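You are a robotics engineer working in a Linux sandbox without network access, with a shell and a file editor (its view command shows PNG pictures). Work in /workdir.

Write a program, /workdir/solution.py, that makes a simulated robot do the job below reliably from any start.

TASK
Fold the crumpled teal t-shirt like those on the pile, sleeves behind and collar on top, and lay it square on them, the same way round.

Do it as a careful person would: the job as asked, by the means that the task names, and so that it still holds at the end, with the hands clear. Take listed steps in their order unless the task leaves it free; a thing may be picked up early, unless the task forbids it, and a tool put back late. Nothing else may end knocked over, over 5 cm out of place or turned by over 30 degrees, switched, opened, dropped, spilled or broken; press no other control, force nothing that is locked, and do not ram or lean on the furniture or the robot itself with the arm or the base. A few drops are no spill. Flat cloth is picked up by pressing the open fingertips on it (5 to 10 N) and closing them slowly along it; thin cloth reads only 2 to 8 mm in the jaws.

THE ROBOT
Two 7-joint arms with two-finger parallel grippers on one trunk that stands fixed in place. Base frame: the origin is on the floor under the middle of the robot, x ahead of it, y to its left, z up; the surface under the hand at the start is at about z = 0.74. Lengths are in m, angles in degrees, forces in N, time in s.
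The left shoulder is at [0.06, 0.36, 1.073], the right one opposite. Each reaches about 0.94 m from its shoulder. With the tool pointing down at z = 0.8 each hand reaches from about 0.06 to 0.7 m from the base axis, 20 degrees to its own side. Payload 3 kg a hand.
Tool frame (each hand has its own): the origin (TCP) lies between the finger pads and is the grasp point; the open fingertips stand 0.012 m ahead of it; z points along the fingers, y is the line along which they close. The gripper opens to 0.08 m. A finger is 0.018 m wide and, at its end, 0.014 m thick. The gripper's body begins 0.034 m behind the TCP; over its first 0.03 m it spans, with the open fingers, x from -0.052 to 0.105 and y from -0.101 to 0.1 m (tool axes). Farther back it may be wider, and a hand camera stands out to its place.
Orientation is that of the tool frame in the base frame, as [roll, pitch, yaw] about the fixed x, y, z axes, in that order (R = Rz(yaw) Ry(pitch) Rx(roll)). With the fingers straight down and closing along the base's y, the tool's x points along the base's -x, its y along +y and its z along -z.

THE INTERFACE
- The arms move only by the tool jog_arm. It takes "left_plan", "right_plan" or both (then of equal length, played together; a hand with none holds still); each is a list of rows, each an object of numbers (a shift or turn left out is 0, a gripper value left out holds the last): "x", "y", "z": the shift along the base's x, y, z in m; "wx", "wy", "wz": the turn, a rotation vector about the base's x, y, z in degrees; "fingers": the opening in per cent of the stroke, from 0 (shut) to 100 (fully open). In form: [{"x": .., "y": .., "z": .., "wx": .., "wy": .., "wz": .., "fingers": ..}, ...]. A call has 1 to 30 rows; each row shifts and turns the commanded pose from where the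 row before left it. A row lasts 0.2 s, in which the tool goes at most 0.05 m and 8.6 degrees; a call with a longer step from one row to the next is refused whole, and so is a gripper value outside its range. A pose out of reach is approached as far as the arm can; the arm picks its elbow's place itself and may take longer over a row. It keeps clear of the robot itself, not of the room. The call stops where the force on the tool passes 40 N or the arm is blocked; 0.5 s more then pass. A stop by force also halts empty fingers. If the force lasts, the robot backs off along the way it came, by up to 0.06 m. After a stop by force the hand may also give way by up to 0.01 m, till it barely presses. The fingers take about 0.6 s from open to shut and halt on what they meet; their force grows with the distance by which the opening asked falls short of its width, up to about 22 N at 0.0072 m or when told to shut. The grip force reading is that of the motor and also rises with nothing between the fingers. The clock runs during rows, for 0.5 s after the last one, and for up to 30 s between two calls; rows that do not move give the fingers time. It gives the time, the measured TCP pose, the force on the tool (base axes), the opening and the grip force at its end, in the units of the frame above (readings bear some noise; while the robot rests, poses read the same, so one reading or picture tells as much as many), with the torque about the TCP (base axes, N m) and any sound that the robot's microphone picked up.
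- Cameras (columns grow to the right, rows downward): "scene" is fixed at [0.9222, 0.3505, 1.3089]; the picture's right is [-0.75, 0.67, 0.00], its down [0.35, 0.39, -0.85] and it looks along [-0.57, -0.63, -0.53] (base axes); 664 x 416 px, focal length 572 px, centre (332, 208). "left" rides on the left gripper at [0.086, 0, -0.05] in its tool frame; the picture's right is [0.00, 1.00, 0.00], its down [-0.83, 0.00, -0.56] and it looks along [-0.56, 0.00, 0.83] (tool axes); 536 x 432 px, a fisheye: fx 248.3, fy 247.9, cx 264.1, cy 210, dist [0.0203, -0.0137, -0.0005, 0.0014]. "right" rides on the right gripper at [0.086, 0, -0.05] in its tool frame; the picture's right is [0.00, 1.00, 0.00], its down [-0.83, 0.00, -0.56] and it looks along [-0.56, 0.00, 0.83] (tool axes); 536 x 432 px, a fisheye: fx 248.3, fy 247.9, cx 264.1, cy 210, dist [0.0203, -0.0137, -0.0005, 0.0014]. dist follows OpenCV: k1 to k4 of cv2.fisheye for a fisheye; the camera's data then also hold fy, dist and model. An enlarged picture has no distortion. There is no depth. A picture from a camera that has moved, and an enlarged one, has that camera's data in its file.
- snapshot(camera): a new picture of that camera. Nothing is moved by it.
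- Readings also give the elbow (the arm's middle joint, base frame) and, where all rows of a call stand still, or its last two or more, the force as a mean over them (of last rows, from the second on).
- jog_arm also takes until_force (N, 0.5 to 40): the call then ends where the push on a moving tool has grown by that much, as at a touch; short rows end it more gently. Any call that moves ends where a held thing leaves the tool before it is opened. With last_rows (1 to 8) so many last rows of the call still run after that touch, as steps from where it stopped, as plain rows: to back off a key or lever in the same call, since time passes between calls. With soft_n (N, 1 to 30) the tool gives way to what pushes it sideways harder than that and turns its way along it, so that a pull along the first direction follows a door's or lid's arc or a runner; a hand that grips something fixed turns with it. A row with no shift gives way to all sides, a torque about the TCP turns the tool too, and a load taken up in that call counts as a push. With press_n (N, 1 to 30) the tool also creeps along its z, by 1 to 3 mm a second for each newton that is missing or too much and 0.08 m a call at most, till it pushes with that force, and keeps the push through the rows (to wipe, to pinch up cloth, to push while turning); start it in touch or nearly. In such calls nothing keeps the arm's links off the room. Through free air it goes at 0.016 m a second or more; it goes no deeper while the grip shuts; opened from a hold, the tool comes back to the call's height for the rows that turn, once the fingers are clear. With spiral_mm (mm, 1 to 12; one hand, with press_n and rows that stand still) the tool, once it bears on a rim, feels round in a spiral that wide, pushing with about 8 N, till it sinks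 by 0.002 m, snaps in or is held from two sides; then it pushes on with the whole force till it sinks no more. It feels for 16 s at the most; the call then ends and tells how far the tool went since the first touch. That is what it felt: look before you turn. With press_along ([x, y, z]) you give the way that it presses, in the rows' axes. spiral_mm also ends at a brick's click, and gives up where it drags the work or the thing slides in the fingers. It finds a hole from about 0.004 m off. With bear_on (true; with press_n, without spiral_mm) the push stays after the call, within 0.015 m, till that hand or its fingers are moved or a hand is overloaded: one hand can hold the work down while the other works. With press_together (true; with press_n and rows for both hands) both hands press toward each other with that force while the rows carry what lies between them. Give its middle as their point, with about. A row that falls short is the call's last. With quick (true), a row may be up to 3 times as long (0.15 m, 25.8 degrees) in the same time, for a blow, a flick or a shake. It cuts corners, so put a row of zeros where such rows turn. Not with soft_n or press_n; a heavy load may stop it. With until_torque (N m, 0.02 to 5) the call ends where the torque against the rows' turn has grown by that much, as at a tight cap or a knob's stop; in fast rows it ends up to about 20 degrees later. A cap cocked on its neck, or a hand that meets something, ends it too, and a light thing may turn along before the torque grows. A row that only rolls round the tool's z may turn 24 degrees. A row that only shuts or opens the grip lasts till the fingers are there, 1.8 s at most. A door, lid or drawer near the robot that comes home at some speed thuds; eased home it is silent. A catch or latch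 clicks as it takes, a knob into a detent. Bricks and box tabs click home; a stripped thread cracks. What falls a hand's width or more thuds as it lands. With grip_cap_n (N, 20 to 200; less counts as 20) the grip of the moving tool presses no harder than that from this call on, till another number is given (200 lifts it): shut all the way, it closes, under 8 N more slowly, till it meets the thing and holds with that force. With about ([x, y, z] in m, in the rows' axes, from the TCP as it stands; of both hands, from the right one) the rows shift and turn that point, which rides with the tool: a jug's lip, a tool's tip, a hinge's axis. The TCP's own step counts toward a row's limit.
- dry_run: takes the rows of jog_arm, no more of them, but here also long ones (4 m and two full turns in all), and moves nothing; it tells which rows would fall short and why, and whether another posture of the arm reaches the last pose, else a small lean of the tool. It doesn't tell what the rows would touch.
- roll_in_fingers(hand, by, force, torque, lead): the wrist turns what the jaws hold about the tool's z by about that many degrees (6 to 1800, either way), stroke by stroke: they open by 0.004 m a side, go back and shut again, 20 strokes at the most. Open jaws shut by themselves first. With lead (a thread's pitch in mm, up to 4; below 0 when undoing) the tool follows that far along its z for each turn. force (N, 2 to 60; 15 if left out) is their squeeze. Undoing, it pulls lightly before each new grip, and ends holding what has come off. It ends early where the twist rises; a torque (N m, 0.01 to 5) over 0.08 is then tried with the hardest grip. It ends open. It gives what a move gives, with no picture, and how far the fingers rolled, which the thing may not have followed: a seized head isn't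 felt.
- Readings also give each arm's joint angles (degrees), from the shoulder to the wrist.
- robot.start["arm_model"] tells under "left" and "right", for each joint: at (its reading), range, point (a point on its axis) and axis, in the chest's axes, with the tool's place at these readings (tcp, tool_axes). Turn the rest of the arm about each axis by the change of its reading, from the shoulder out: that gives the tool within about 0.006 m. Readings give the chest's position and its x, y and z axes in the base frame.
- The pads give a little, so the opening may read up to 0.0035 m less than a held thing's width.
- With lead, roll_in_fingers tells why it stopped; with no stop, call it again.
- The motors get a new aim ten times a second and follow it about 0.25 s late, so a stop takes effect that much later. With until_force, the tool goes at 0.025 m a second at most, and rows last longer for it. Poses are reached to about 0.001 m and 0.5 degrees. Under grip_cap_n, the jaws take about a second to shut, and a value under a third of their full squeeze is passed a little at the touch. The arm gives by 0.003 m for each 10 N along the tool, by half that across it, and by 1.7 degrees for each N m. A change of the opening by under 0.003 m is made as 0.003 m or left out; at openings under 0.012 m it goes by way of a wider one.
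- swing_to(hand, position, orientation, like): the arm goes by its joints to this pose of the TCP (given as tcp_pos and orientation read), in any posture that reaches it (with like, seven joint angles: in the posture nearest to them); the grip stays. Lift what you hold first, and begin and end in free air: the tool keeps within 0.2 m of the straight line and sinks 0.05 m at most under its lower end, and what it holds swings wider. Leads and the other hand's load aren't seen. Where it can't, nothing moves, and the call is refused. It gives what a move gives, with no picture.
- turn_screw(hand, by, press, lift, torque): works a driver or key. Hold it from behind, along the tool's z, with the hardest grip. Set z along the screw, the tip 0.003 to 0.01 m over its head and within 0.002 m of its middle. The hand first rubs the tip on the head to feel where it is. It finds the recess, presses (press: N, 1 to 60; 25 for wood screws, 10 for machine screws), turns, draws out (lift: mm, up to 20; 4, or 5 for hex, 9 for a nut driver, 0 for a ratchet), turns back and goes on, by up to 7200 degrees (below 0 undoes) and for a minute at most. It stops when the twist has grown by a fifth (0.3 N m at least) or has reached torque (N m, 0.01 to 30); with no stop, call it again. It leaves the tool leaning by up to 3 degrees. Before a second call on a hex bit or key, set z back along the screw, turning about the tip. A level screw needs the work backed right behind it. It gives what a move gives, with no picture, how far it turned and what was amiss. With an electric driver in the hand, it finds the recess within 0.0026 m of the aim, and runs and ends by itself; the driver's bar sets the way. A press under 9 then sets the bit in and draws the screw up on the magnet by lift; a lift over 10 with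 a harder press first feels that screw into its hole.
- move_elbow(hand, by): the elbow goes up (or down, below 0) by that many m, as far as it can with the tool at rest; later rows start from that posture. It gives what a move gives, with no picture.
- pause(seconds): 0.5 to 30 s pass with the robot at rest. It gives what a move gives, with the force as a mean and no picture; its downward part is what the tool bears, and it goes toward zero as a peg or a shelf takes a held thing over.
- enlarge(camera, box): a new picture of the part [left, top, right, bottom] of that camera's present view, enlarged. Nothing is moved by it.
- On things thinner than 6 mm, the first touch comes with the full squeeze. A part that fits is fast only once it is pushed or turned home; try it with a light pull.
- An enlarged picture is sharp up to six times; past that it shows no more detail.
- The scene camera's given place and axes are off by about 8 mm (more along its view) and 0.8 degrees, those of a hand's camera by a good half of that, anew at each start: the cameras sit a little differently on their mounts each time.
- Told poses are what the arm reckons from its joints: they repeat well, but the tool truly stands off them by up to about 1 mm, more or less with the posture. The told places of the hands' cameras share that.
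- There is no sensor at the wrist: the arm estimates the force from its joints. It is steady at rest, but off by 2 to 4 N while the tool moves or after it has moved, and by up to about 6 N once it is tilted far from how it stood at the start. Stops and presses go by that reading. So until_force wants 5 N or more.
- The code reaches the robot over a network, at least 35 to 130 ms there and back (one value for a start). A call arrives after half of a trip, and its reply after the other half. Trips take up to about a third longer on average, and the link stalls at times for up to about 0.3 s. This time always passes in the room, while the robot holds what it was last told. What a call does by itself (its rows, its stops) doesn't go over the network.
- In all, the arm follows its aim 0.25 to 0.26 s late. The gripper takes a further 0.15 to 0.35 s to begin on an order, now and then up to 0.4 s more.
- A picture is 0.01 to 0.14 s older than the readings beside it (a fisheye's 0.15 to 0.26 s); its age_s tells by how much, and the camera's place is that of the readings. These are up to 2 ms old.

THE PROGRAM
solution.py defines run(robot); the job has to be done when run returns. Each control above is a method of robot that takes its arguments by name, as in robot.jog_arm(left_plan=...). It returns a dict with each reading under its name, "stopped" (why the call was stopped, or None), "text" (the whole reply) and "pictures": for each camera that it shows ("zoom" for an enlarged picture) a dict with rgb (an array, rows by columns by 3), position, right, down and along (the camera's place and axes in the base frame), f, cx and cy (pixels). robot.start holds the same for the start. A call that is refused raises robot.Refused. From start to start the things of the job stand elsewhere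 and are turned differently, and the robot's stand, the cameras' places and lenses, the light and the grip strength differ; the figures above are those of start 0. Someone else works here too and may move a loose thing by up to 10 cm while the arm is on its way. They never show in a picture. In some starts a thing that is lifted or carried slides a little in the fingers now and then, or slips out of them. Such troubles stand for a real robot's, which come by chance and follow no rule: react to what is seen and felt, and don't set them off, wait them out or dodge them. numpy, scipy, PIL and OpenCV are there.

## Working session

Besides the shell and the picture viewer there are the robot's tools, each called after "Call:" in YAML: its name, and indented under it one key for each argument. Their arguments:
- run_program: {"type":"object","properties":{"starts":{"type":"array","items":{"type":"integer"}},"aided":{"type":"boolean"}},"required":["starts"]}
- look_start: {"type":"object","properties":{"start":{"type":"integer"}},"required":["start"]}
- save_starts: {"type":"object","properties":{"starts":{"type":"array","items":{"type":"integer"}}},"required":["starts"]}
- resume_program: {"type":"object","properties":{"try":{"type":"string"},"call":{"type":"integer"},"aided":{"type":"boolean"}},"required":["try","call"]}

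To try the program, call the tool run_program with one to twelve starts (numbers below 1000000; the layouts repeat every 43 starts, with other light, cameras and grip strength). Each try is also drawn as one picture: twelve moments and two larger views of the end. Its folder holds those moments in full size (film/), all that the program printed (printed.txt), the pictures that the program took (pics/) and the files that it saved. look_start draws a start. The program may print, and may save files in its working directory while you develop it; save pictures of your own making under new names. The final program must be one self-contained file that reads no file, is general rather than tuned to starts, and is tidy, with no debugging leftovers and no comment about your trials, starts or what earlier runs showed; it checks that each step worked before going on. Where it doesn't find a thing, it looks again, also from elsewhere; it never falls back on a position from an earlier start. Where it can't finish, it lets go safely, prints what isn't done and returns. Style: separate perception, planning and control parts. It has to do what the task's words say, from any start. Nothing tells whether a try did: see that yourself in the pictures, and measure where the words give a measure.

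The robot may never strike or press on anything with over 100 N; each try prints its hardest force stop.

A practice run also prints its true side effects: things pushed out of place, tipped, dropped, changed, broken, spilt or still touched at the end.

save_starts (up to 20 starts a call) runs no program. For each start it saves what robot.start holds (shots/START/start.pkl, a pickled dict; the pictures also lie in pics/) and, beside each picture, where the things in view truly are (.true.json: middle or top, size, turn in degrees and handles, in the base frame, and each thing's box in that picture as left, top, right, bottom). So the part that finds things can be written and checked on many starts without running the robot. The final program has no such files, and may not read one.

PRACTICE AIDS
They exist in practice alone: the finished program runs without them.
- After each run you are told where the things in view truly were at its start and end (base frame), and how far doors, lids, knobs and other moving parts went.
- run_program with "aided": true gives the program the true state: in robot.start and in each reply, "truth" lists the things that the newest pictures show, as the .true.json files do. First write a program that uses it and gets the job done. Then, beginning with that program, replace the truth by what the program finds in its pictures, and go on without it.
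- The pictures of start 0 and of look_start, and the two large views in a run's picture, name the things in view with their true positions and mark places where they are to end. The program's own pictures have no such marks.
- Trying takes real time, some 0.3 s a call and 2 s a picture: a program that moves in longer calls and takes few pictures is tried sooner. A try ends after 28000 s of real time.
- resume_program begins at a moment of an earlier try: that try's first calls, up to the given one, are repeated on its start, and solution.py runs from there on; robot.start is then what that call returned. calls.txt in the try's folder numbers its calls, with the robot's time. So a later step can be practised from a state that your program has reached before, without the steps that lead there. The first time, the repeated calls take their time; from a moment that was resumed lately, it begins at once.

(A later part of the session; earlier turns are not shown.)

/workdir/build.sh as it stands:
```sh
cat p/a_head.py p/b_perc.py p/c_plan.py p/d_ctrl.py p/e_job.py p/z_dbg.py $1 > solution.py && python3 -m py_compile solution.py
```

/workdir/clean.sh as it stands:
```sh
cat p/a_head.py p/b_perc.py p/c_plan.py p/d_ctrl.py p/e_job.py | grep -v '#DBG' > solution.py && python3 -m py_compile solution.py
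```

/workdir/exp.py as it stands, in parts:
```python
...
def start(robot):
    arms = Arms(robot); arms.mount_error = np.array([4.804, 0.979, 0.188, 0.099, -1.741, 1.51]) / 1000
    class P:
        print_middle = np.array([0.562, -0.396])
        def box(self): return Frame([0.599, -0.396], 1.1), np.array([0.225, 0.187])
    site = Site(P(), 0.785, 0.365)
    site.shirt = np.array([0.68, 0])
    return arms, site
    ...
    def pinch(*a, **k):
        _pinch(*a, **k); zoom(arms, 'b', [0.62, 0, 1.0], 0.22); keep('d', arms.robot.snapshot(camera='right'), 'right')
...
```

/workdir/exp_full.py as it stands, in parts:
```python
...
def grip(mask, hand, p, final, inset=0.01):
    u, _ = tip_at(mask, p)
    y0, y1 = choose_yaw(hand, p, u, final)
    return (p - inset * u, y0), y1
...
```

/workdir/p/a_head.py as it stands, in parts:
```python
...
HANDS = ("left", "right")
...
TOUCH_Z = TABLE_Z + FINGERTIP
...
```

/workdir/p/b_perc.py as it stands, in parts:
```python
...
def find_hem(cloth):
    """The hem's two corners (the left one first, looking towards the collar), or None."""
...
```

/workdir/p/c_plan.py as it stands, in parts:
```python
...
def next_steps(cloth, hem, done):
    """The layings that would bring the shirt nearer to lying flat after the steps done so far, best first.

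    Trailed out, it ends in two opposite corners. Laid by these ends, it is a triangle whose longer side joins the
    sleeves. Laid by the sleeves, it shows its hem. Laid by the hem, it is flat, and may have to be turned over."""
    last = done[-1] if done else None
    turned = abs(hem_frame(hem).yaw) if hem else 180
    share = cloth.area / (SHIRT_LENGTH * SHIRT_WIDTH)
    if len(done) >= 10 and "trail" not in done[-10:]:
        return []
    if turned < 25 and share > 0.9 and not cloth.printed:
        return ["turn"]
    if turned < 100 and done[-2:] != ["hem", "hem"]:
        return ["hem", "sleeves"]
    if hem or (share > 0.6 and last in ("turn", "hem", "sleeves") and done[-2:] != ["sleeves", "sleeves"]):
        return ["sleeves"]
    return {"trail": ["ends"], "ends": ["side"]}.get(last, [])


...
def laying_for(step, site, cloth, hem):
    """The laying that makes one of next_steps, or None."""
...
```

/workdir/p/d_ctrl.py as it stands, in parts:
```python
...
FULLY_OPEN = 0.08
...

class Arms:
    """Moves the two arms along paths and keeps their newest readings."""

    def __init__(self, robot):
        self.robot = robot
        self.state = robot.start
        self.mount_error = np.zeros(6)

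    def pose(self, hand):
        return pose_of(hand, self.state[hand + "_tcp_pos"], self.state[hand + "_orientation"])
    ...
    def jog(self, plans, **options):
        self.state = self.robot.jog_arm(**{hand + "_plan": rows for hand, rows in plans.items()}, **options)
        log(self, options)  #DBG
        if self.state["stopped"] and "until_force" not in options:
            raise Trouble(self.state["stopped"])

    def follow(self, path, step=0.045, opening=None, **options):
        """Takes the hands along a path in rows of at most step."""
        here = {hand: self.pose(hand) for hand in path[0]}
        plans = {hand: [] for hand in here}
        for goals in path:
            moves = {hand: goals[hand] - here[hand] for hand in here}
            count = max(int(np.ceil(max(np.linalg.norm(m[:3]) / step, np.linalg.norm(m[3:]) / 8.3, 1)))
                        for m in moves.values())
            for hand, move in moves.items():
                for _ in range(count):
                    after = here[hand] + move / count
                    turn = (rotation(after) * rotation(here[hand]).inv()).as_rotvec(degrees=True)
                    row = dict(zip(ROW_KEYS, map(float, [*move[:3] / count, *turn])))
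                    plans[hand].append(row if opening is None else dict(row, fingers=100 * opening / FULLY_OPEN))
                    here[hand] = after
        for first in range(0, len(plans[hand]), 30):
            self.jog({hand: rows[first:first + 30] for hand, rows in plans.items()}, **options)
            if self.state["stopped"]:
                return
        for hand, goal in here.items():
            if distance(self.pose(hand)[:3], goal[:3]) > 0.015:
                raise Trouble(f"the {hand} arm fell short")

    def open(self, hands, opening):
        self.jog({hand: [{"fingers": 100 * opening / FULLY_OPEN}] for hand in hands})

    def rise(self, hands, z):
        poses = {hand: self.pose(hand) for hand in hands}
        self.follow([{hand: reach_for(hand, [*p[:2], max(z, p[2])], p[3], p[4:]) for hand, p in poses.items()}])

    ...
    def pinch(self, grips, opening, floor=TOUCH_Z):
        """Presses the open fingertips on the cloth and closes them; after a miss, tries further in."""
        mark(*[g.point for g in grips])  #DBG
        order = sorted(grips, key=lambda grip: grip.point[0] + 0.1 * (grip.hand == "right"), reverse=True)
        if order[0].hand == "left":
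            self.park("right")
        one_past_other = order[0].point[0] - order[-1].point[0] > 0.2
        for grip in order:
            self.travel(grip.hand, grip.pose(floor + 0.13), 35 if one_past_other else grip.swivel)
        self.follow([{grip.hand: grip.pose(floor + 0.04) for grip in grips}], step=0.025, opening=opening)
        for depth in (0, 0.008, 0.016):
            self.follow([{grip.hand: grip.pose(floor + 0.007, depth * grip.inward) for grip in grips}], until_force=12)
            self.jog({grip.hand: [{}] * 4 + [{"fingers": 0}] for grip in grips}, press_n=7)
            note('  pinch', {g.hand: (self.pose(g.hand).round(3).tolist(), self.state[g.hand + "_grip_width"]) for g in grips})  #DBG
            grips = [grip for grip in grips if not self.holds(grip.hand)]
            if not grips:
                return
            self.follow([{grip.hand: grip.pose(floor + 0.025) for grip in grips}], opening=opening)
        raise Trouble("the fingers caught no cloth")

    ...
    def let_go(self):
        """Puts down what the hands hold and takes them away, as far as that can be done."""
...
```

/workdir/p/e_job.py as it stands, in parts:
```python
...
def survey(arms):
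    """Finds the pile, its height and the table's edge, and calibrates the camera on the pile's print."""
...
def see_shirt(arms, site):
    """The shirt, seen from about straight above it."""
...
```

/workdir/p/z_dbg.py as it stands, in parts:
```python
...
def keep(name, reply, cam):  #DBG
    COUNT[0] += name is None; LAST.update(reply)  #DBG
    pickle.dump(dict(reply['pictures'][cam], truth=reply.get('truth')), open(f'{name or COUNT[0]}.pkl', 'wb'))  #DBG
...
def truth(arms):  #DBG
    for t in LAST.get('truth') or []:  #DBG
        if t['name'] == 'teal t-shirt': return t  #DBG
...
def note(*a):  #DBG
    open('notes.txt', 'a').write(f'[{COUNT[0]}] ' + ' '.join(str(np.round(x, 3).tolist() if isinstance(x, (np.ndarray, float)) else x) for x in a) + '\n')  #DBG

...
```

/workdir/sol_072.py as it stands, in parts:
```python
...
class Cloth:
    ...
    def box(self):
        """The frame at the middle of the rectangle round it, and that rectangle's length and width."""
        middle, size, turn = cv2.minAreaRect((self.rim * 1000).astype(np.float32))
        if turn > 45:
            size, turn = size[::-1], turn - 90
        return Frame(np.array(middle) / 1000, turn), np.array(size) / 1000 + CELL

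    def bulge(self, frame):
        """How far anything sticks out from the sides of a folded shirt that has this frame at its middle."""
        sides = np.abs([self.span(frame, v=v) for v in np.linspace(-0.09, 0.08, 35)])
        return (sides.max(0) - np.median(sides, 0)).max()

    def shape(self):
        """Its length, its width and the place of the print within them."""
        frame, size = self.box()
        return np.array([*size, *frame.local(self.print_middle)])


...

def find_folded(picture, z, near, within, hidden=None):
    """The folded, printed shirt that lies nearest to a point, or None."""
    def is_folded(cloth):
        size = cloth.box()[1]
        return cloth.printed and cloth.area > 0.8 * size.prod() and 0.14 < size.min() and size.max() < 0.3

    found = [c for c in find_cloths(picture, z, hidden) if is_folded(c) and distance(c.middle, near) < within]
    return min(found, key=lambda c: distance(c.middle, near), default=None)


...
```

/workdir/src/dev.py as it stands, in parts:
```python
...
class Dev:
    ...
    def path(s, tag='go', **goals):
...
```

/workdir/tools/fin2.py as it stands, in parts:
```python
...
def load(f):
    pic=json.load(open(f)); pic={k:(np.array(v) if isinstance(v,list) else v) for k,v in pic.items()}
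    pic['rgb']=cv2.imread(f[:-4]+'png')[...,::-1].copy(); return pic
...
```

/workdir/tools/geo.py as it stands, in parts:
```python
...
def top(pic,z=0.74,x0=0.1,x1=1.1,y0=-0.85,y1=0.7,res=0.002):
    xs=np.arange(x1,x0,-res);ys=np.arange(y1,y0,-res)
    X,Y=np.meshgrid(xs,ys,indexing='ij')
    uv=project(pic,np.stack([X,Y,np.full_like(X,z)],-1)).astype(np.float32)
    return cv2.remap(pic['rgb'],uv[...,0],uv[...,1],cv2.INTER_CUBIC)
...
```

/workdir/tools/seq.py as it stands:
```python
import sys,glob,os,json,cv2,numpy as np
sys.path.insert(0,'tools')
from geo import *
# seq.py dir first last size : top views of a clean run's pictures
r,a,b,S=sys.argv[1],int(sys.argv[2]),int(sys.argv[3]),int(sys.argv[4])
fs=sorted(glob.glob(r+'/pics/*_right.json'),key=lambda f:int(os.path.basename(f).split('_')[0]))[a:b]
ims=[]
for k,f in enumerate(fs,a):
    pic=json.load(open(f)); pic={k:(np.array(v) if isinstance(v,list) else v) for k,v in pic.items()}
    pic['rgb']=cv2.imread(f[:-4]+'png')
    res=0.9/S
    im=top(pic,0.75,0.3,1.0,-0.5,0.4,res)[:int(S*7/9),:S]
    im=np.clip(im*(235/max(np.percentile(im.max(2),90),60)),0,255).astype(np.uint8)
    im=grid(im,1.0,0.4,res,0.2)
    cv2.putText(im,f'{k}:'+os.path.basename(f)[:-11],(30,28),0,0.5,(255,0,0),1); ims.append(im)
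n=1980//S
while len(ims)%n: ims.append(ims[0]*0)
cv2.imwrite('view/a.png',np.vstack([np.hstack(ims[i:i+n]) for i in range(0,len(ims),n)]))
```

View /workdir/view/a.png

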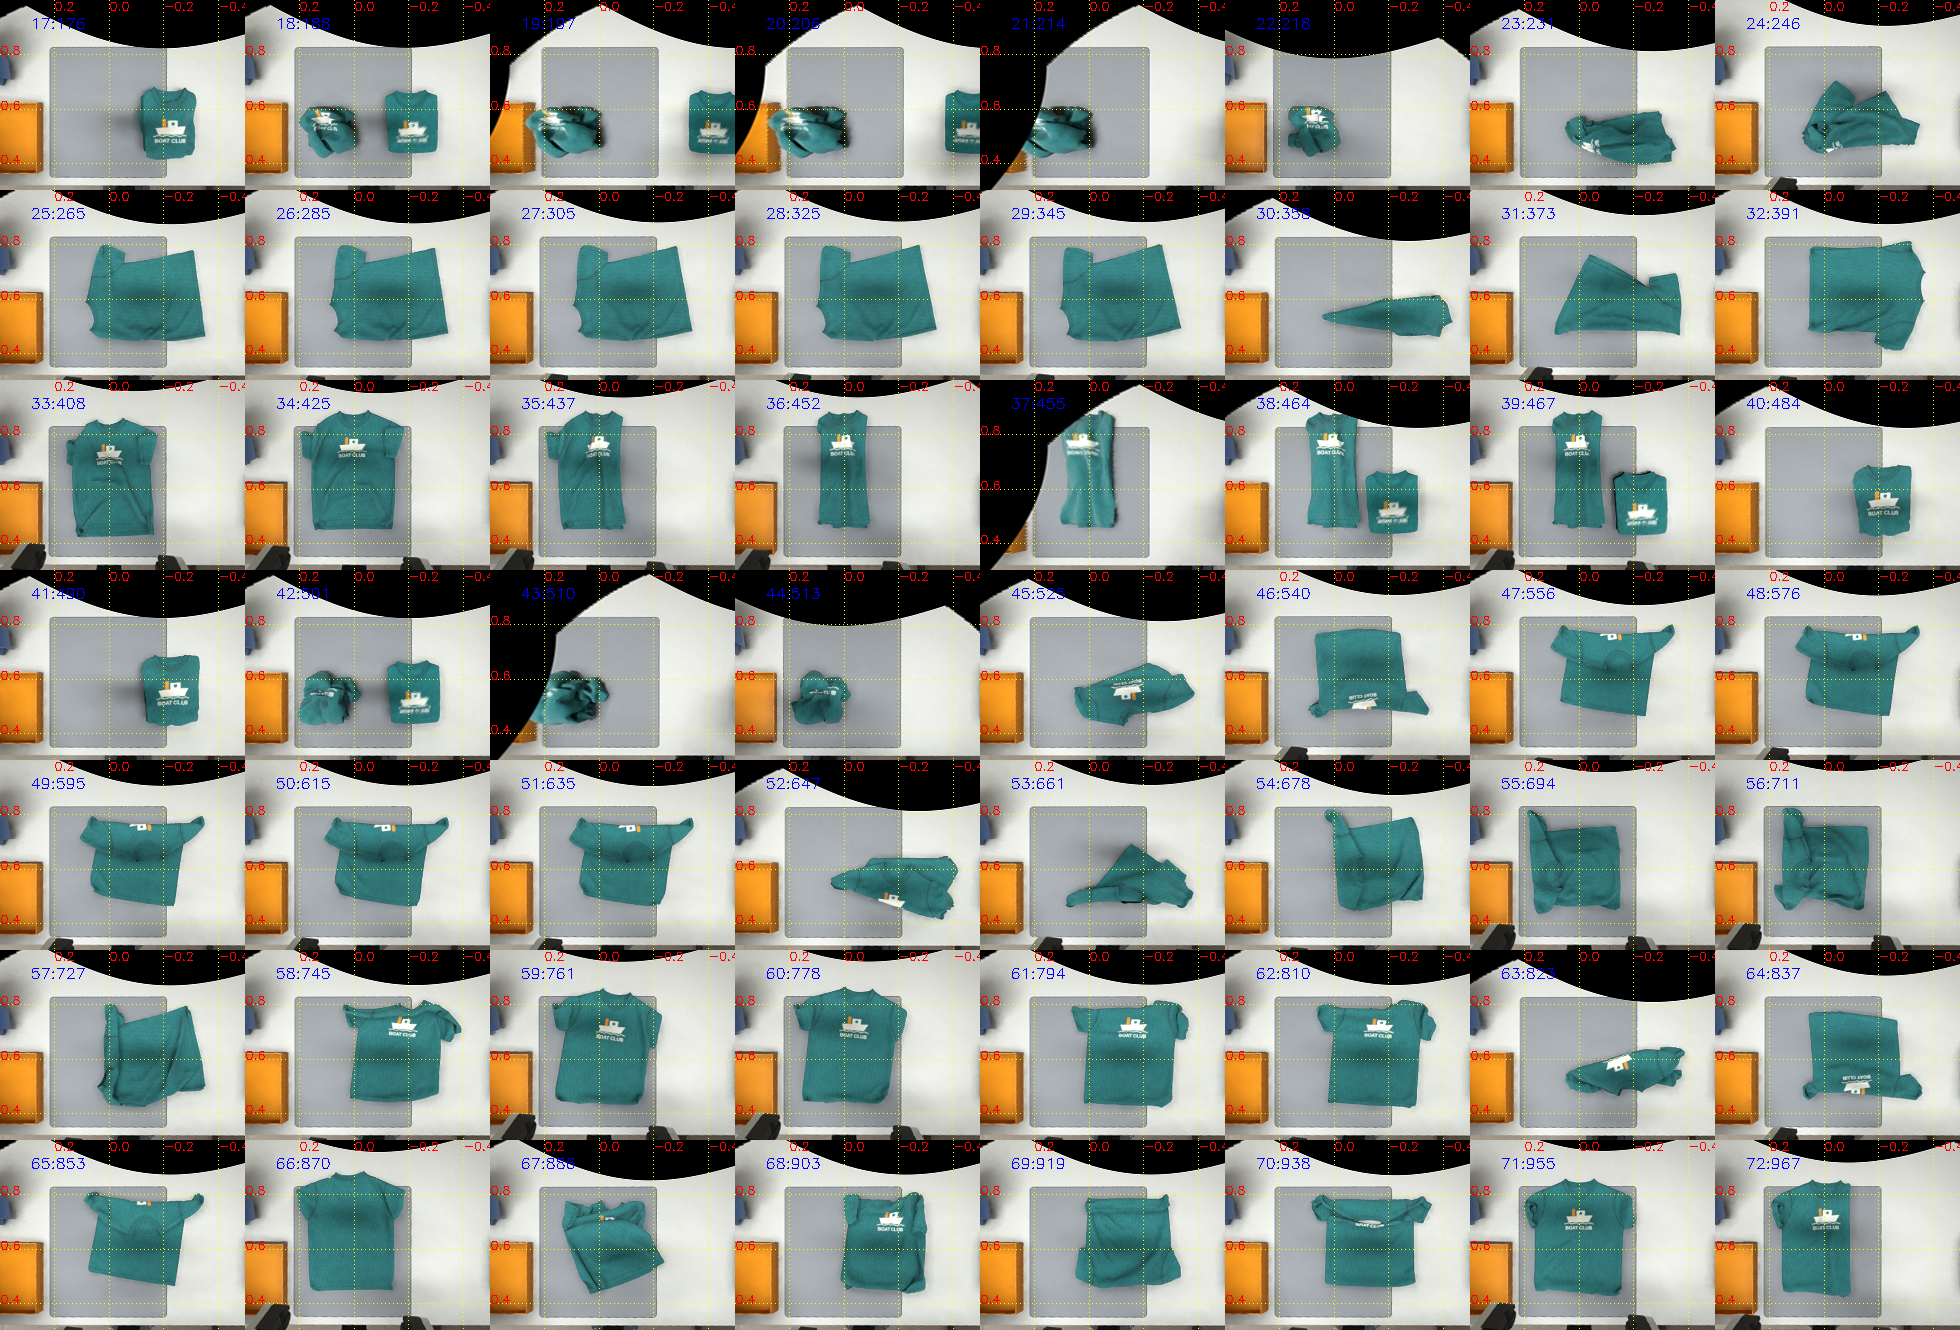

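```bash
cd /workdir && python3 - <<'EOF'
L=[l.split() for l in open('/workdir/runs/072_start225/calls.txt')]
s=[int(l[0]) for l in L if l[-1]=='snapshot']
print(s[24],s[46],s[47],s[48])
print([' '.join(l) for l in L[s[46]-1:s[47]]])
print([' '.join(l) for l in L[s[24]-1:s[25]]])
L=[l.split() for l in open('/workdir/runs/072_start217/calls.txt')]
s=[int(l[0]) for l in L if l[-1]=='snapshot']
print([(k+1,s[k],s[k+1]-s[k]) for k in range(len(s)-1)])
EOF
python3 tools/seq.py runs/072_start217 6 14 480
```

```text
221 498 517 536
['498 1239.7 s snapshot', '499 1241.3 s swing_to', '500 1243.9 s swing_to', '501 1246.0 s jog_arm', '502 1248.1 s jog_arm', '503 1250.9 s jog_arm', '504 1252.2 s jog_arm', '505 1253.5 s jog_arm', '506 1256.2 s jog_arm', '507 1257.5 s jog_arm', '508 1259.0 s jog_arm', '509 1261.0 s jog_arm', '510 1262.2 s jog_arm', '511 1263.9 s jog_arm', '512 1265.2 s jog_arm', '513 1267.8 s swing_to', '514 1270.5 s swing_to', '515 1273.5 s swing_to', '516 1275.1 s jog_arm', '517 1275.2 s snapshot']
['221 553.4 s snapshot', '222 557.1 s swing_to', '223 559.7 s swing_to', '224 561.2 s jog_arm', '225 563.1 s jog_arm', '226 565.7 s jog_arm', '227 566.9 s jog_arm', '228 568.2 s jog_arm', '229 574.6 s jog_arm', '230 575.9 s jog_arm', '231 577.3 s jog_arm', '232 583.7 s jog_arm', '233 584.9 s jog_arm', '234 587.0 s jog_arm', '235 588.5 s jog_arm', '236 591.0 s swing_to', '237 594.8 s swing_to', '238 597.9 s swing_to', '239 599.2 s jog_arm', '240 599.3 s snapshot']
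[(1, 4, 3), (2, 7, 3), (3, 10, 3), (4, 13, 3), (5, 16, 3), (6, 19, 12), (7, 31, 14), (8, 45, 17), (9, 62, 19), (10, 81, 16), (11, 97, 16), (12, 113, 16), (13, 129, 12), (14, 141, 14), (15, 155, 3), (16, 158, 8), (17, 166, 3), (18, 169, 16), (19, 185, 8), (20, 193, 3)]
```

View /workdir/view/a.png

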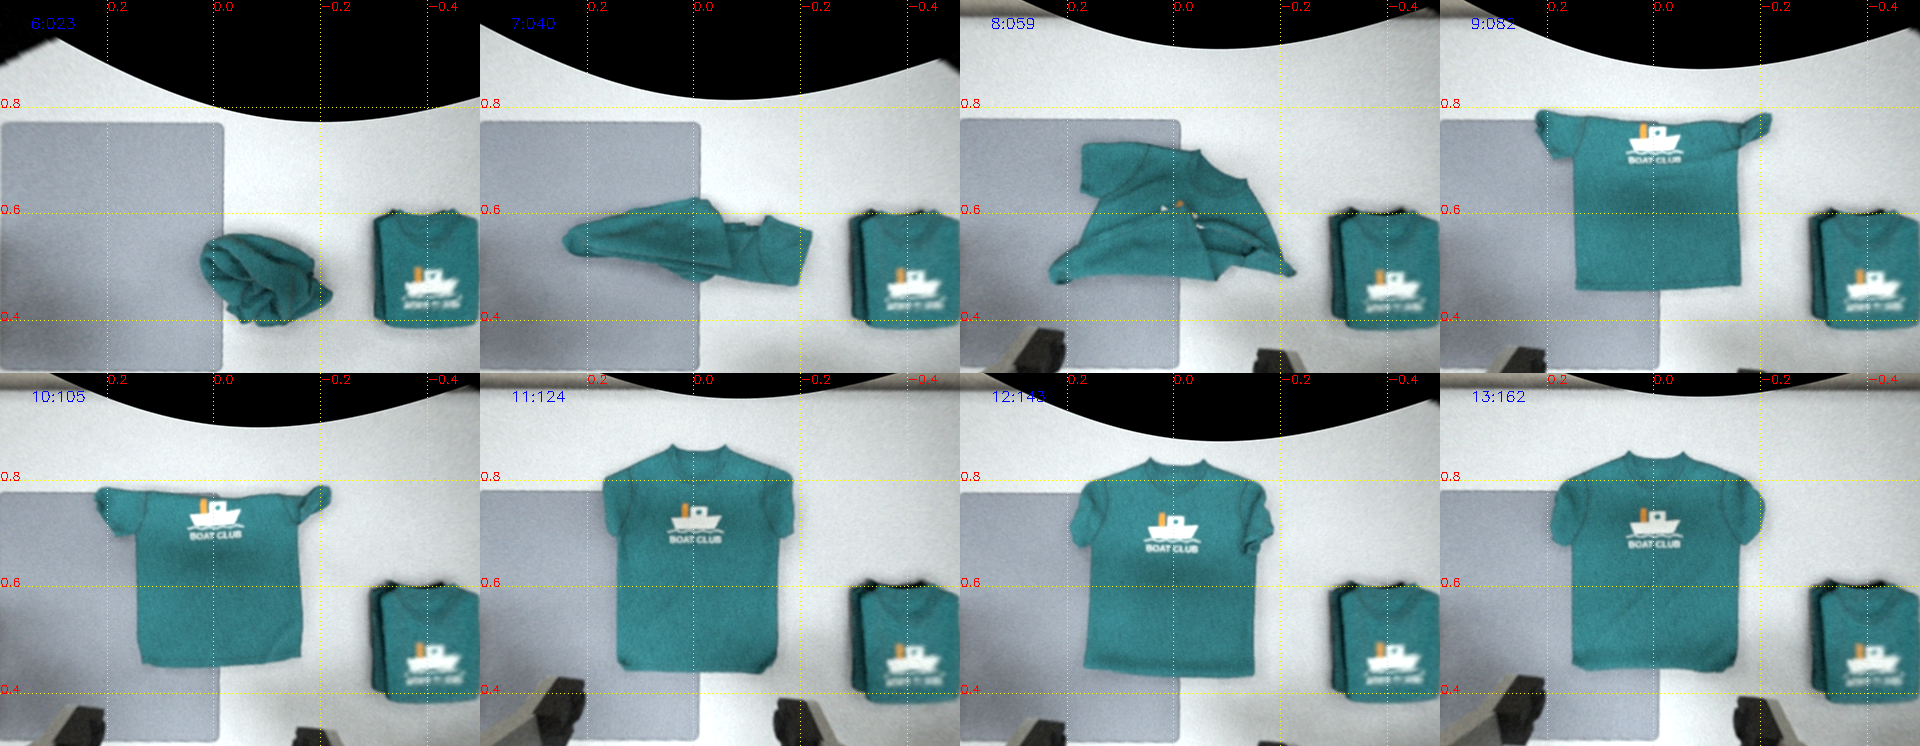

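```bash
cd /workdir && cat > exp_m.py <<'EOF'
def main(robot):
    global SPREADING_STEPS
    arms = Arms(robot)
    site = survey(arms)
    site.shirt = np.array([0.62, -0.03])
    SPREADING_STEPS = 1
    cloth = see_shirt(arms, site)
    hem = find_hem(cloth)
    note('hem', np.array(hem), 'own', np.array((truth(arms) or {}).get('own_corners', [])))
    grips = laying_for('hem', site, cloth, hem)[0]
    try: arms.pinch(grips, 0.028)
    except Trouble as t: note(t)
    arms.let_go()
    see_shirt(arms, site)
EOF
sh build.sh exp_m.py
```

```text
(no output)
```

Call:
resume_program:
  try: "072_start217"
  call: 62
  aided: true

```text
start 217: the program ran to its end; ended at 186 s after 30 calls; force stops 0; side effects: none; picture: runs/073_start217/film.png
truly, at the start (base frame, m): teal t-shirt middle [0.484, -0.093, 0.766], its own corners (two of the hem, then the upper outer ends) [[0.429, -0.194, 0.742], [0.418, -0.02, 0.747], [0.475, -0.052, 0.741], [0.479, -0.139, 0.741]], the middle of its top edge [0.5, -0.024, 0.751], 22% lying open; folded teal t-shirt middle [0.5, -0.397, 0.771], turned -89.0 degrees; folded teal t-shirt middle [0.51, -0.393, 0.75], turned -91.0 degrees
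truly, at the end (base frame, m): teal t-shirt middle [0.663, -0.004, 0.746], its own corners (two of the hem, then the upper outer ends) [[0.452, 0.149, 0.742], [0.462, -0.17, 0.743], [0.778, -0.217, 0.746], [0.78, 0.227, 0.755]], the middle of its top edge [0.693, 0.003, 0.742], 76% lying open
```

```bash
cd /workdir && d=$(ls -d runs/* | tail -1); echo $d; cat $d/notes.txt | cut -c1-300; grep -A8 "until_force" $d/log.txt | cut -c1-420 | head -14
```

```text
runs/073_start217
[5] cal 4 [2.088, 3.332, -13.753, 1.449, -3.658, -5.606] 0.783 0.218 pile [0.499, -0.396] 0.0 [0.224, 0.186, 0.002, -0.038] edges [0.265, 0.261, 0.265, 0.265, 0.265, 0.265]
[6] hem [[0.456, 0.148], [0.468, -0.166]] own [[0.452, 0.151, 0.742], [0.465, -0.167, 0.753], [0.775, -0.215, 0.746], [0.784, 0.226, 0.757]]
[6]   pinch {'left': ([0.464, 0.139, 0.754, -136.2, 0.066, -0.214], 0.0016), 'right': ([0.476, -0.156, 0.754, 140.4, 0.114, 0.295], 0.0025)}
t=167.7 wall=309 {'until_force': 12} stop=None l:[0.464, 0.139, 0.761, -136.2, -0.075, -0.211] w=0.0276 g=0.1 E=[0.24, 0.26, 1.32] q3=0.8 r:[0.476, -0.156, 0.761, 140.7, 0.091, -0.204] w=0.0276 g=0.0 E=[0.25, -0.27, 1.32] q3=0.8 
t=170.3 wall=318 {'press_n': 7} stop=None l:[0.464, 0.139, 0.754, -136.2, 0.066, -0.214] w=0.0016 g=28.4 E=[0.25, 0.26, 1.32] q3=0.9 r:[0.476, -0.156, 0.754, 140.4, 0.114, 0.295] w=0.0025 g=28.7 E=[0.26, -0.27, 1.32] q3=1.6 
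t=176.4 wall=341 {} stop=None l:[0.464, 0.139, 0.755, -136.2, -0.006, -0.283] w=0.0294 g=0.1 E=[0.25, 0.26, 1.32] q3=0.9 r:[0.476, -0.155, 0.755, 140.4, 0.178, 0.372] w=0.0304 g=0.1 E=[0.26, -0.27, 1.32] q3=1.6 
t=177.8 wall=345 {} stop=None l:[0.463, 0.139, 0.911, -136.2, -0.006, -0.283] w=0.0297 g=0.1 E=[0.14, 0.32, 1.39] q3=3.3 r:[0.476, -0.157, 0.91, 140.4, -0.218, 0.05] w=0.0306 g=0.1 E=[0.14, -0.32, 1.39] q3=4.7 
t=179.9 wall=347 swing left [-11.0, -47.0, -0.0, 155.0, -0.0, 72.0, -56.0] [-11.0, -47.0, -0.0, 155.0, -0.0, 71.0, -56.0] stop=None l:[0.36, 0.42, 1.1, -44.9, 0.141, 0.142] w=0.0297 g=0.2 E=[-0.11, 0.33, 1.35] q3=-0.3 r:[0.476, -0.156, 0.91, 140.5, -0.295, 0.114] w=0.0306 g=0.0 E=[0.14, -0.32, 1.39] q3=4.8 
t=182.4 wall=348 swing right [3.0, -47.0, 7.0, 155.0, 5.0, 72.0, -39.0] [3.0, -47.0, 7.0, 155.0, 5.0, 72.0, -39.0] stop=None l:[0.36, 0.42, 1.1, -45.1, 0.071, 0.212] w=0.0297 g=0.1 E=[-0.11, 0.33, 1.35] q3=-0.3 r:[0.36, -0.3, 1.1, 44.9, 0.141, -0.0] w=0.0306 g=0.1 E=[-0.12, -0.36, 1.35] q3=6.7 
t=185.2 wall=349 swing right [41.0, 1.0, -0.0, 115.0, -18.0, 51.0, -124.0] [35.0, 1.0, 6.0, 115.0, -19.0, 51.0, -124.0] stop=None l:[0.36, 0.42, 1.1, -45.1, 0.071, 0.212] w=0.0297 g=0.1 E=[-0.11, 0.33, 1.35] q3=-0.3 r:[0.54, 0.01, 1.113, 175.2, 19.93, -1.674] w=0.0306 g=0.1 E=[0.13, -0.3, 1.39] q3=5.7 
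t=186.4 wall=350 {} stop=None l:[0.36, 0.42, 1.1, -45.1, 0.071, 0.212] w=0.0297 g=0.1 E=[-0.11, 0.33, 1.35] q3=-0.3 r:[0.54, 0.01, 1.113, 175.218, 20.038, -1.58] w=0.0798 g=0.2 E=[0.13, -0.3, 1.39] q3=5.7 
```

```bash
cd /workdir && cat > exp_n.py <<'EOF'
def main(robot):
    arms = Arms(robot)
    print(robot.start['text'][:1200])
    for h in HANDS: keep(h, robot.snapshot(camera=h), h)
    arms.rise(HANDS, TOUCH_Z + 0.04)
    print({h: arms.state[h + '_grip_width'] for h in HANDS})
    for h in HANDS: keep(h + '2', robot.snapshot(camera=h), h)
EOF
sh build.sh exp_n.py; sed -n 62,76p runs/072_start217/calls.txt
```

```text
62 138.6 s snapshot
63 140.6 s swing_to
64 142.8 s swing_to
65 144.7 s jog_arm
66 146.6 s jog_arm
67 149.1 s jog_arm
68 150.4 s jog_arm
69 151.7 s jog_arm
70 154.6 s jog_arm
71 155.9 s jog_arm
72 157.3 s jog_arm
73 163.7 s jog_arm
74 164.9 s jog_arm
75 171.0 s jog_arm
76 172.3 s jog_arm
```

Call:
resume_program:
  try: "072_start217"
  call: 67
  aided: true

```text
start 217: the program ran to its end; ended at 150 s after 5 calls; force stops 0; side effects: ts tee is still touched; picture: runs/074_start217/film.png
truly, at the start (base frame, m): teal t-shirt middle [0.484, -0.093, 0.766], its own corners (two of the hem, then the upper outer ends) [[0.429, -0.194, 0.742], [0.418, -0.02, 0.747], [0.475, -0.052, 0.741], [0.479, -0.139, 0.741]], the middle of its top edge [0.5, -0.024, 0.751], 22% lying open; folded teal t-shirt middle [0.5, -0.397, 0.771], turned -89.0 degrees; folded teal t-shirt middle [0.51, -0.393, 0.75], turned -91.0 degrees
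truly, at the end (base frame, m): teal t-shirt middle [0.66, -0.007, 0.747], its own corners (two of the hem, then the upper outer ends) [[0.441, 0.143, 0.742], [0.475, -0.162, 0.774], [0.778, -0.217, 0.746], [0.773, 0.227, 0.754]], the middle of its top edge [0.693, 0.002, 0.742], 76% lying open; folded teal t-shirt middle [0.51, -0.393, 0.75], turned -91.0 degrees; folded teal t-shirt middle [0.5, -0.397, 0.771], turned -89.0 degrees
time: 149.1
left_tcp_pos: [0.4646, 0.1397, 0.7544]
left_orientation: [-180.0, 0.0, 42.7]
left_wrist_force: [-1.5, 1.2, 5.6]
left_mean force: [-0.4, 0.74, 3.71]
left_wrist_torque: [-0.06, -0.06, 0.25]
left_grip_width: 0.0
left_finger_force: 32.5
left_joint angles: [28.3, 26.2, 0.2, 142.0, -0.4, 11.8, -108.5]
left_elbow: [0.2479, 0.2588, 1.3199]
right_tcp_pos: [0.4767, -0.1559, 0.7546]
right_orientation: [-179.7, 0.0, -39.2]
right_wrist_force: [1.2, 1.7, 7.0]
right_mean force: [0.72, 1.69, 5.41]
right_wrist_torque: [-0.02, -0.05, 0.01]
right_grip_width: 0.0023
right_finger_force: 41.8
right_joint angles: [24.0, 26.4, 1.5, 141.5, -2.8, 11.8, -112.7]
right_elbow: [0.255, -0.2711, 1.3191]
left joints allow a turn about the tool's z of: [150.0, -270.0]
right joints allow a turn about the tool's z of: [280.0, -140.0]
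chest position: [-0.0004, -0.0001, 1.073]
chest axes: [[1.0, 0.0, 0.0002], [0.0, 1.0, 0.0], [-0.0002, 0.0, 1.0]]
{'left': 0.0, 'right': 0.0023}
```

```bash
cd /workdir && cat > exp_n.py <<'EOF'
def main(robot):
    arms = Arms(robot)
    def show(): print({h: (arms.state[h + '_grip_width'], arms.state[h + '_tcp_pos'][2], arms.state.get(h + '_mean force'), arms.state[h + '_wrist_force']) for h in HANDS}, arms.state['time'])
    show()
    arms.jog({h: [{}] * 4 + CLOSE for h in HANDS}, press_n=PRESS); show()
    arms.rise(HANDS, TOUCH_Z + 0.04); show()
PRESS=10
CLOSE=[{"fingers": 0}]
EOF
sh build.sh exp_n.py
```

```text
(no output)
```

Call:
resume_program:
  try: "072_start217"
  call: 66
  aided: true

```text
start 217: the program ran to its end; ended at 150 s after 2 calls; force stops 0; side effects: ts tee is still touched; picture: runs/075_start217/film.png
truly, at the start (base frame, m): teal t-shirt middle [0.484, -0.093, 0.766], its own corners (two of the hem, then the upper outer ends) [[0.429, -0.194, 0.742], [0.418, -0.02, 0.747], [0.475, -0.052, 0.741], [0.479, -0.139, 0.741]], the middle of its top edge [0.5, -0.024, 0.751], 22% lying open; folded teal t-shirt middle [0.5, -0.397, 0.771], turned -89.0 degrees; folded teal t-shirt middle [0.51, -0.393, 0.75], turned -91.0 degrees
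truly, at the end (base frame, m): teal t-shirt middle [0.659, -0.004, 0.749], its own corners (two of the hem, then the upper outer ends) [[0.464, 0.141, 0.777], [0.475, -0.161, 0.772], [0.777, -0.216, 0.746], [0.774, 0.228, 0.754]], the middle of its top edge [0.693, 0.003, 0.742], 74% lying open; folded teal t-shirt middle [0.51, -0.393, 0.75], turned -91.0 degrees; folded teal t-shirt middle [0.5, -0.397, 0.771], turned -89.0 degrees
{'left': (0.0276, 0.761, None, [0.7, -0.2, 2.6]), 'right': (0.0276, 0.7607, None, [0.7, 0.9, -0.8])} 146.6
{'left': (0.0018, 0.754, [-0.4, 0.02, 6.43], [0.2, 0.8, 9.1]), 'right': (0.0025, 0.7544, [0.38, 2.1, 7.9], [1.7, 2.8, 8.9])} 149.1
{'left': (0.0018, 0.7908, None, [1.0, 0.1, 0.3]), 'right': (0.0025, 0.7895, None, [-0.7, 1.8, -1.5])} 150.0
```

```bash
cd /workdir && sed -i 's/^PRESS=.*/PRESS=7/' exp_n.py && sh build.sh exp_n.py
```

```text
(no output)
```

Call:
resume_program:
  try: "072_start217"
  call: 66
  aided: true

```text
start 217: the program ran to its end; ended at 154 s after 2 calls; force stops 0; side effects: ts tee is still touched; picture: runs/076_start217/film.png
truly, at the start (base frame, m): teal t-shirt middle [0.484, -0.093, 0.766], its own corners (two of the hem, then the upper outer ends) [[0.429, -0.194, 0.742], [0.418, -0.02, 0.747], [0.475, -0.052, 0.741], [0.479, -0.139, 0.741]], the middle of its top edge [0.5, -0.024, 0.751], 22% lying open; folded teal t-shirt middle [0.5, -0.397, 0.771], turned -89.0 degrees; folded teal t-shirt middle [0.51, -0.393, 0.75], turned -91.0 degrees
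truly, at the end (base frame, m): teal t-shirt middle [0.66, -0.007, 0.747], its own corners (two of the hem, then the upper outer ends) [[0.444, 0.141, 0.742], [0.476, -0.162, 0.774], [0.778, -0.217, 0.746], [0.773, 0.228, 0.753]], the middle of its top edge [0.693, 0.002, 0.742], 76% lying open; folded teal t-shirt middle [0.51, -0.393, 0.75], turned -91.0 degrees; folded teal t-shirt middle [0.5, -0.397, 0.771], turned -89.0 degrees
{'left': (0.0276, 0.761, None, [0.7, -0.2, 2.6]), 'right': (0.0276, 0.7607, None, [0.7, 0.9, -0.8])} 146.6
{'left': (0.0, 0.7543, [-0.71, -0.39, 5.8], [-0.9, -0.8, 8.1]), 'right': (0.0025, 0.7545, [0.51, 1.74, 6.13], [0.9, 2.4, 5.4])} 152.9
{'left': (0.0, 0.791, None, [-0.6, 1.1, 0.7]), 'right': (0.0025, 0.7911, None, [0.9, 0.5, -0.1])} 153.8
```

```bash
cd /workdir && sed -i 's/^CLOSE=.*/CLOSE=[{"fingers": f} for f in (29, 23, 17, 0)]/' exp_n.py && sh build.sh exp_n.py
```

```text
(no output)
```

Call:
resume_program:
  try: "072_start217"
  call: 66
  aided: true

```text
start 217: the program ran to its end; ended at 155 s after 2 calls; force stops 0; side effects: ts tee is still touched; picture: runs/077_start217/film.png
truly, at the start (base frame, m): teal t-shirt middle [0.484, -0.093, 0.766], its own corners (two of the hem, then the upper outer ends) [[0.429, -0.194, 0.742], [0.418, -0.02, 0.747], [0.475, -0.052, 0.741], [0.479, -0.139, 0.741]], the middle of its top edge [0.5, -0.024, 0.751], 22% lying open; folded teal t-shirt middle [0.5, -0.397, 0.771], turned -89.0 degrees; folded teal t-shirt middle [0.51, -0.393, 0.75], turned -91.0 degrees
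truly, at the end (base frame, m): teal t-shirt middle [0.659, -0.005, 0.749], its own corners (two of the hem, then the upper outer ends) [[0.456, 0.142, 0.772], [0.475, -0.162, 0.773], [0.777, -0.217, 0.746], [0.775, 0.228, 0.754]], the middle of its top edge [0.693, 0.003, 0.742], 76% lying open; folded teal t-shirt middle [0.51, -0.393, 0.75], turned -91.0 degrees; folded teal t-shirt middle [0.5, -0.397, 0.771], turned -89.0 degrees
{'left': (0.0276, 0.761, None, [0.7, -0.2, 2.6]), 'right': (0.0276, 0.7607, None, [0.7, 0.9, -0.8])} 146.6
{'left': (0.0014, 0.7543, [-0.22, -0.11, 5.9], [0.1, 0.0, 6.7]), 'right': (0.0035, 0.7544, [1.23, 1.42, 6.4], [1.7, 1.3, 7.5])} 153.9
{'left': (0.0014, 0.7913, None, [0.3, 0.8, 0.1]), 'right': (0.0023, 0.7905, None, [1.0, 2.2, -1.0])} 155.3
```

```bash
cd /workdir && cat > tools/rej.py <<'EOF'
import sys,glob,os,json,cv2,numpy as np
sys.path.insert(0,'tools')
from geo import *
G={}; exec(open('sol_072.py').read(),G)
S=380;H=0.17;ims=[]
for a in sys.argv[1:]:
    r,k=a.split('@')
    f=sorted(glob.glob(f'runs/{r}/pics/*_right.json'),key=lambda f:int(os.path.basename(f).split('_')[0]))[int(k)]
    pic=json.load(open(f)); pic={k:(np.array(v) if isinstance(v,list) else v) for k,v in pic.items()}
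    pic['rgb']=cv2.imread(f[:-4]+'png')[...,::-1].copy()
    c=G['find_folded'](pic,0.799,pic['position'][:2],0.25); m=c.box()[0].origin
    print(a,c.box()[1].round(3),c.bulge(c.box()[0]).round(3),(m-pic['position'][:2]).round(3))
    x=top(pic,0.795,m[0]-H,m[0]+H,m[1]-H,m[1]+H,2*H/S)[:S,:S,::-1]; im=np.zeros((S,S,3),np.uint8)
    im[:x.shape[0],:x.shape[1]]=np.clip(x*(235/max(np.percentile(x.max(2),90),60)),0,255)
    cv2.putText(im,a,(4,14),0,0.5,(255,0,0),1); ims.append(im)
cv2.imwrite('view/a.png',np.hstack(ims))
EOF
python3 - <<'EOF'
for st in (222,224):
    L=[l.split() for l in open(f'/workdir/runs/072_start{st}/calls.txt')]
    s=[int(l[0]) for l in L if l[-1]=='snapshot']
    print([(k+1,s[k+1]-s[k]) for k in range(len(s)-1)][10:22])
EOF
python3 tools/rej.py 072_start222@16 072_start224@16 072_start225@16 072_start225@40
```

```text
[(11, 14), (12, 3), (13, 8), (14, 3), (15, 16), (16, 6), (17, 11), (18, 8), (19, 8), (20, 3), (21, 12), (22, 14)]
[(11, 16), (12, 12), (13, 14), (14, 3), (15, 8), (16, 8), (17, 8), (18, 3), (19, 16), (20, 6), (21, 11), (22, 8)]
072_start222@16 [0.227 0.19 ] 0.009 [0.024 0.01 ]
072_start224@16 [0.205 0.17 ] 0.002 [0.022 0.01 ]
072_start225@16 [0.236 0.19 ] 0.014 [0.013 0.004]
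072_start225@40 [0.234 0.19 ] 0.008 [ 0.022 -0.   ]
```

View /workdir/view/a.png

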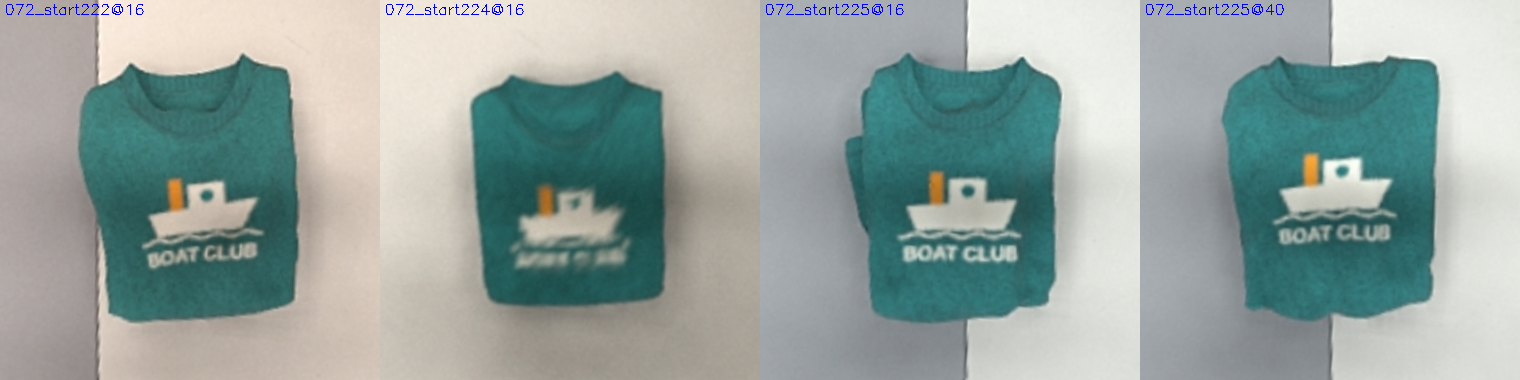

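```bash
cd /workdir && python3 - <<'EOF'
import sys; sys.path.insert(0,'tools'); from ed import *
d='p/d_ctrl.py'
sub(d,'''"""Presses the open fingertips on the cloth and closes them; after a miss, tries further in."""''',
 '''"""Presses the open fingertips on the cloth and closes them; after a miss: further in, firmer and slower."""''')
sub(d,'''        for depth in (0, 0.008, 0.016):
''','''        for depth, push, stages in ((0, 8.5, 1), (0.008, 10, 4), (0.016, 10, 4)):
''')
sub(d,'''            self.jog({grip.hand: [{}] * 4 + [{"fingers": 0}] for grip in grips}, press_n=7)
''','''            closing = [fingers(width) for width in (*np.linspace(opening, 0.014, stages)[1:], 0)]
            self.jog({grip.hand: [{}] * 4 + closing for grip in grips}, press_n=push)
''')
sub(d,'''class Arms:
''','''def fingers(opening):
    return {"fingers": float(100 * opening / FULLY_OPEN)}


class Arms:
''')
sub(d,'''dict(row, fingers=100 * opening / FULLY_OPEN))''','''dict(row, **fingers(opening)))''')
sub(d,'''[{"fingers": 100 * opening / FULLY_OPEN}] for hand in hands})''','''[fingers(opening)] for hand in hands})''')
sub(d,'def fingers(opening):','def jaws(opening):')
s=open(d).read().replace('fingers(opening)','jaws(opening)').replace('fingers(width)','jaws(width)'); open(d,'w').write(s)
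sub('p/c_plan.py','''    if len(done) >= 10 and "trail" not in done[-10:]:
''','''    if done[-3::2] == ["failed", "failed"] or (len(done) >= 10 and "trail" not in done[-10:]):
''')
EOF
sh clean.sh; python3 tools/lint.py; diff sol_072.py solution.py; python3 tools/seq.py runs/072_start222 21 42 280
```

```text
unused def run
undefined set()
446c446
<     if len(done) >= 10 and "trail" not in done[-10:]:
---
>     if done[-3::2] == ["failed", "failed"] or (len(done) >= 10 and "trail" not in done[-10:]):
609a610,613
> def jaws(opening):
>     return {"fingers": float(100 * opening / FULLY_OPEN)}
> 
> 
642c646
<                     plans[hand].append(row if opening is None else dict(row, fingers=100 * opening / FULLY_OPEN))
---
>                     plans[hand].append(row if opening is None else dict(row, **jaws(opening)))
653c657
<         self.jog({hand: [{"fingers": 100 * opening / FULLY_OPEN}] for hand in hands})
---
>         self.jog({hand: [jaws(opening)] for hand in hands})
675c679
<         """Presses the open fingertips on the cloth and closes them; after a miss, tries further in."""
---
>         """Presses the open fingertips on the cloth and closes them; after a miss: further in, firmer and slower."""
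683c687
<         for depth in (0, 0.008, 0.016):
---
>         for depth, push, stages in ((0, 8.5, 1), (0.008, 10, 4), (0.016, 10, 4)):
685c689,690
<             self.jog({grip.hand: [{}] * 4 + [{"fingers": 0}] for grip in grips}, press_n=7)
---
>             closing = [jaws(width) for width in (*np.linspace(opening, 0.014, stages)[1:], 0)]
>             self.jog({grip.hand: [{}] * 4 + closing for grip in grips}, press_n=push)
```

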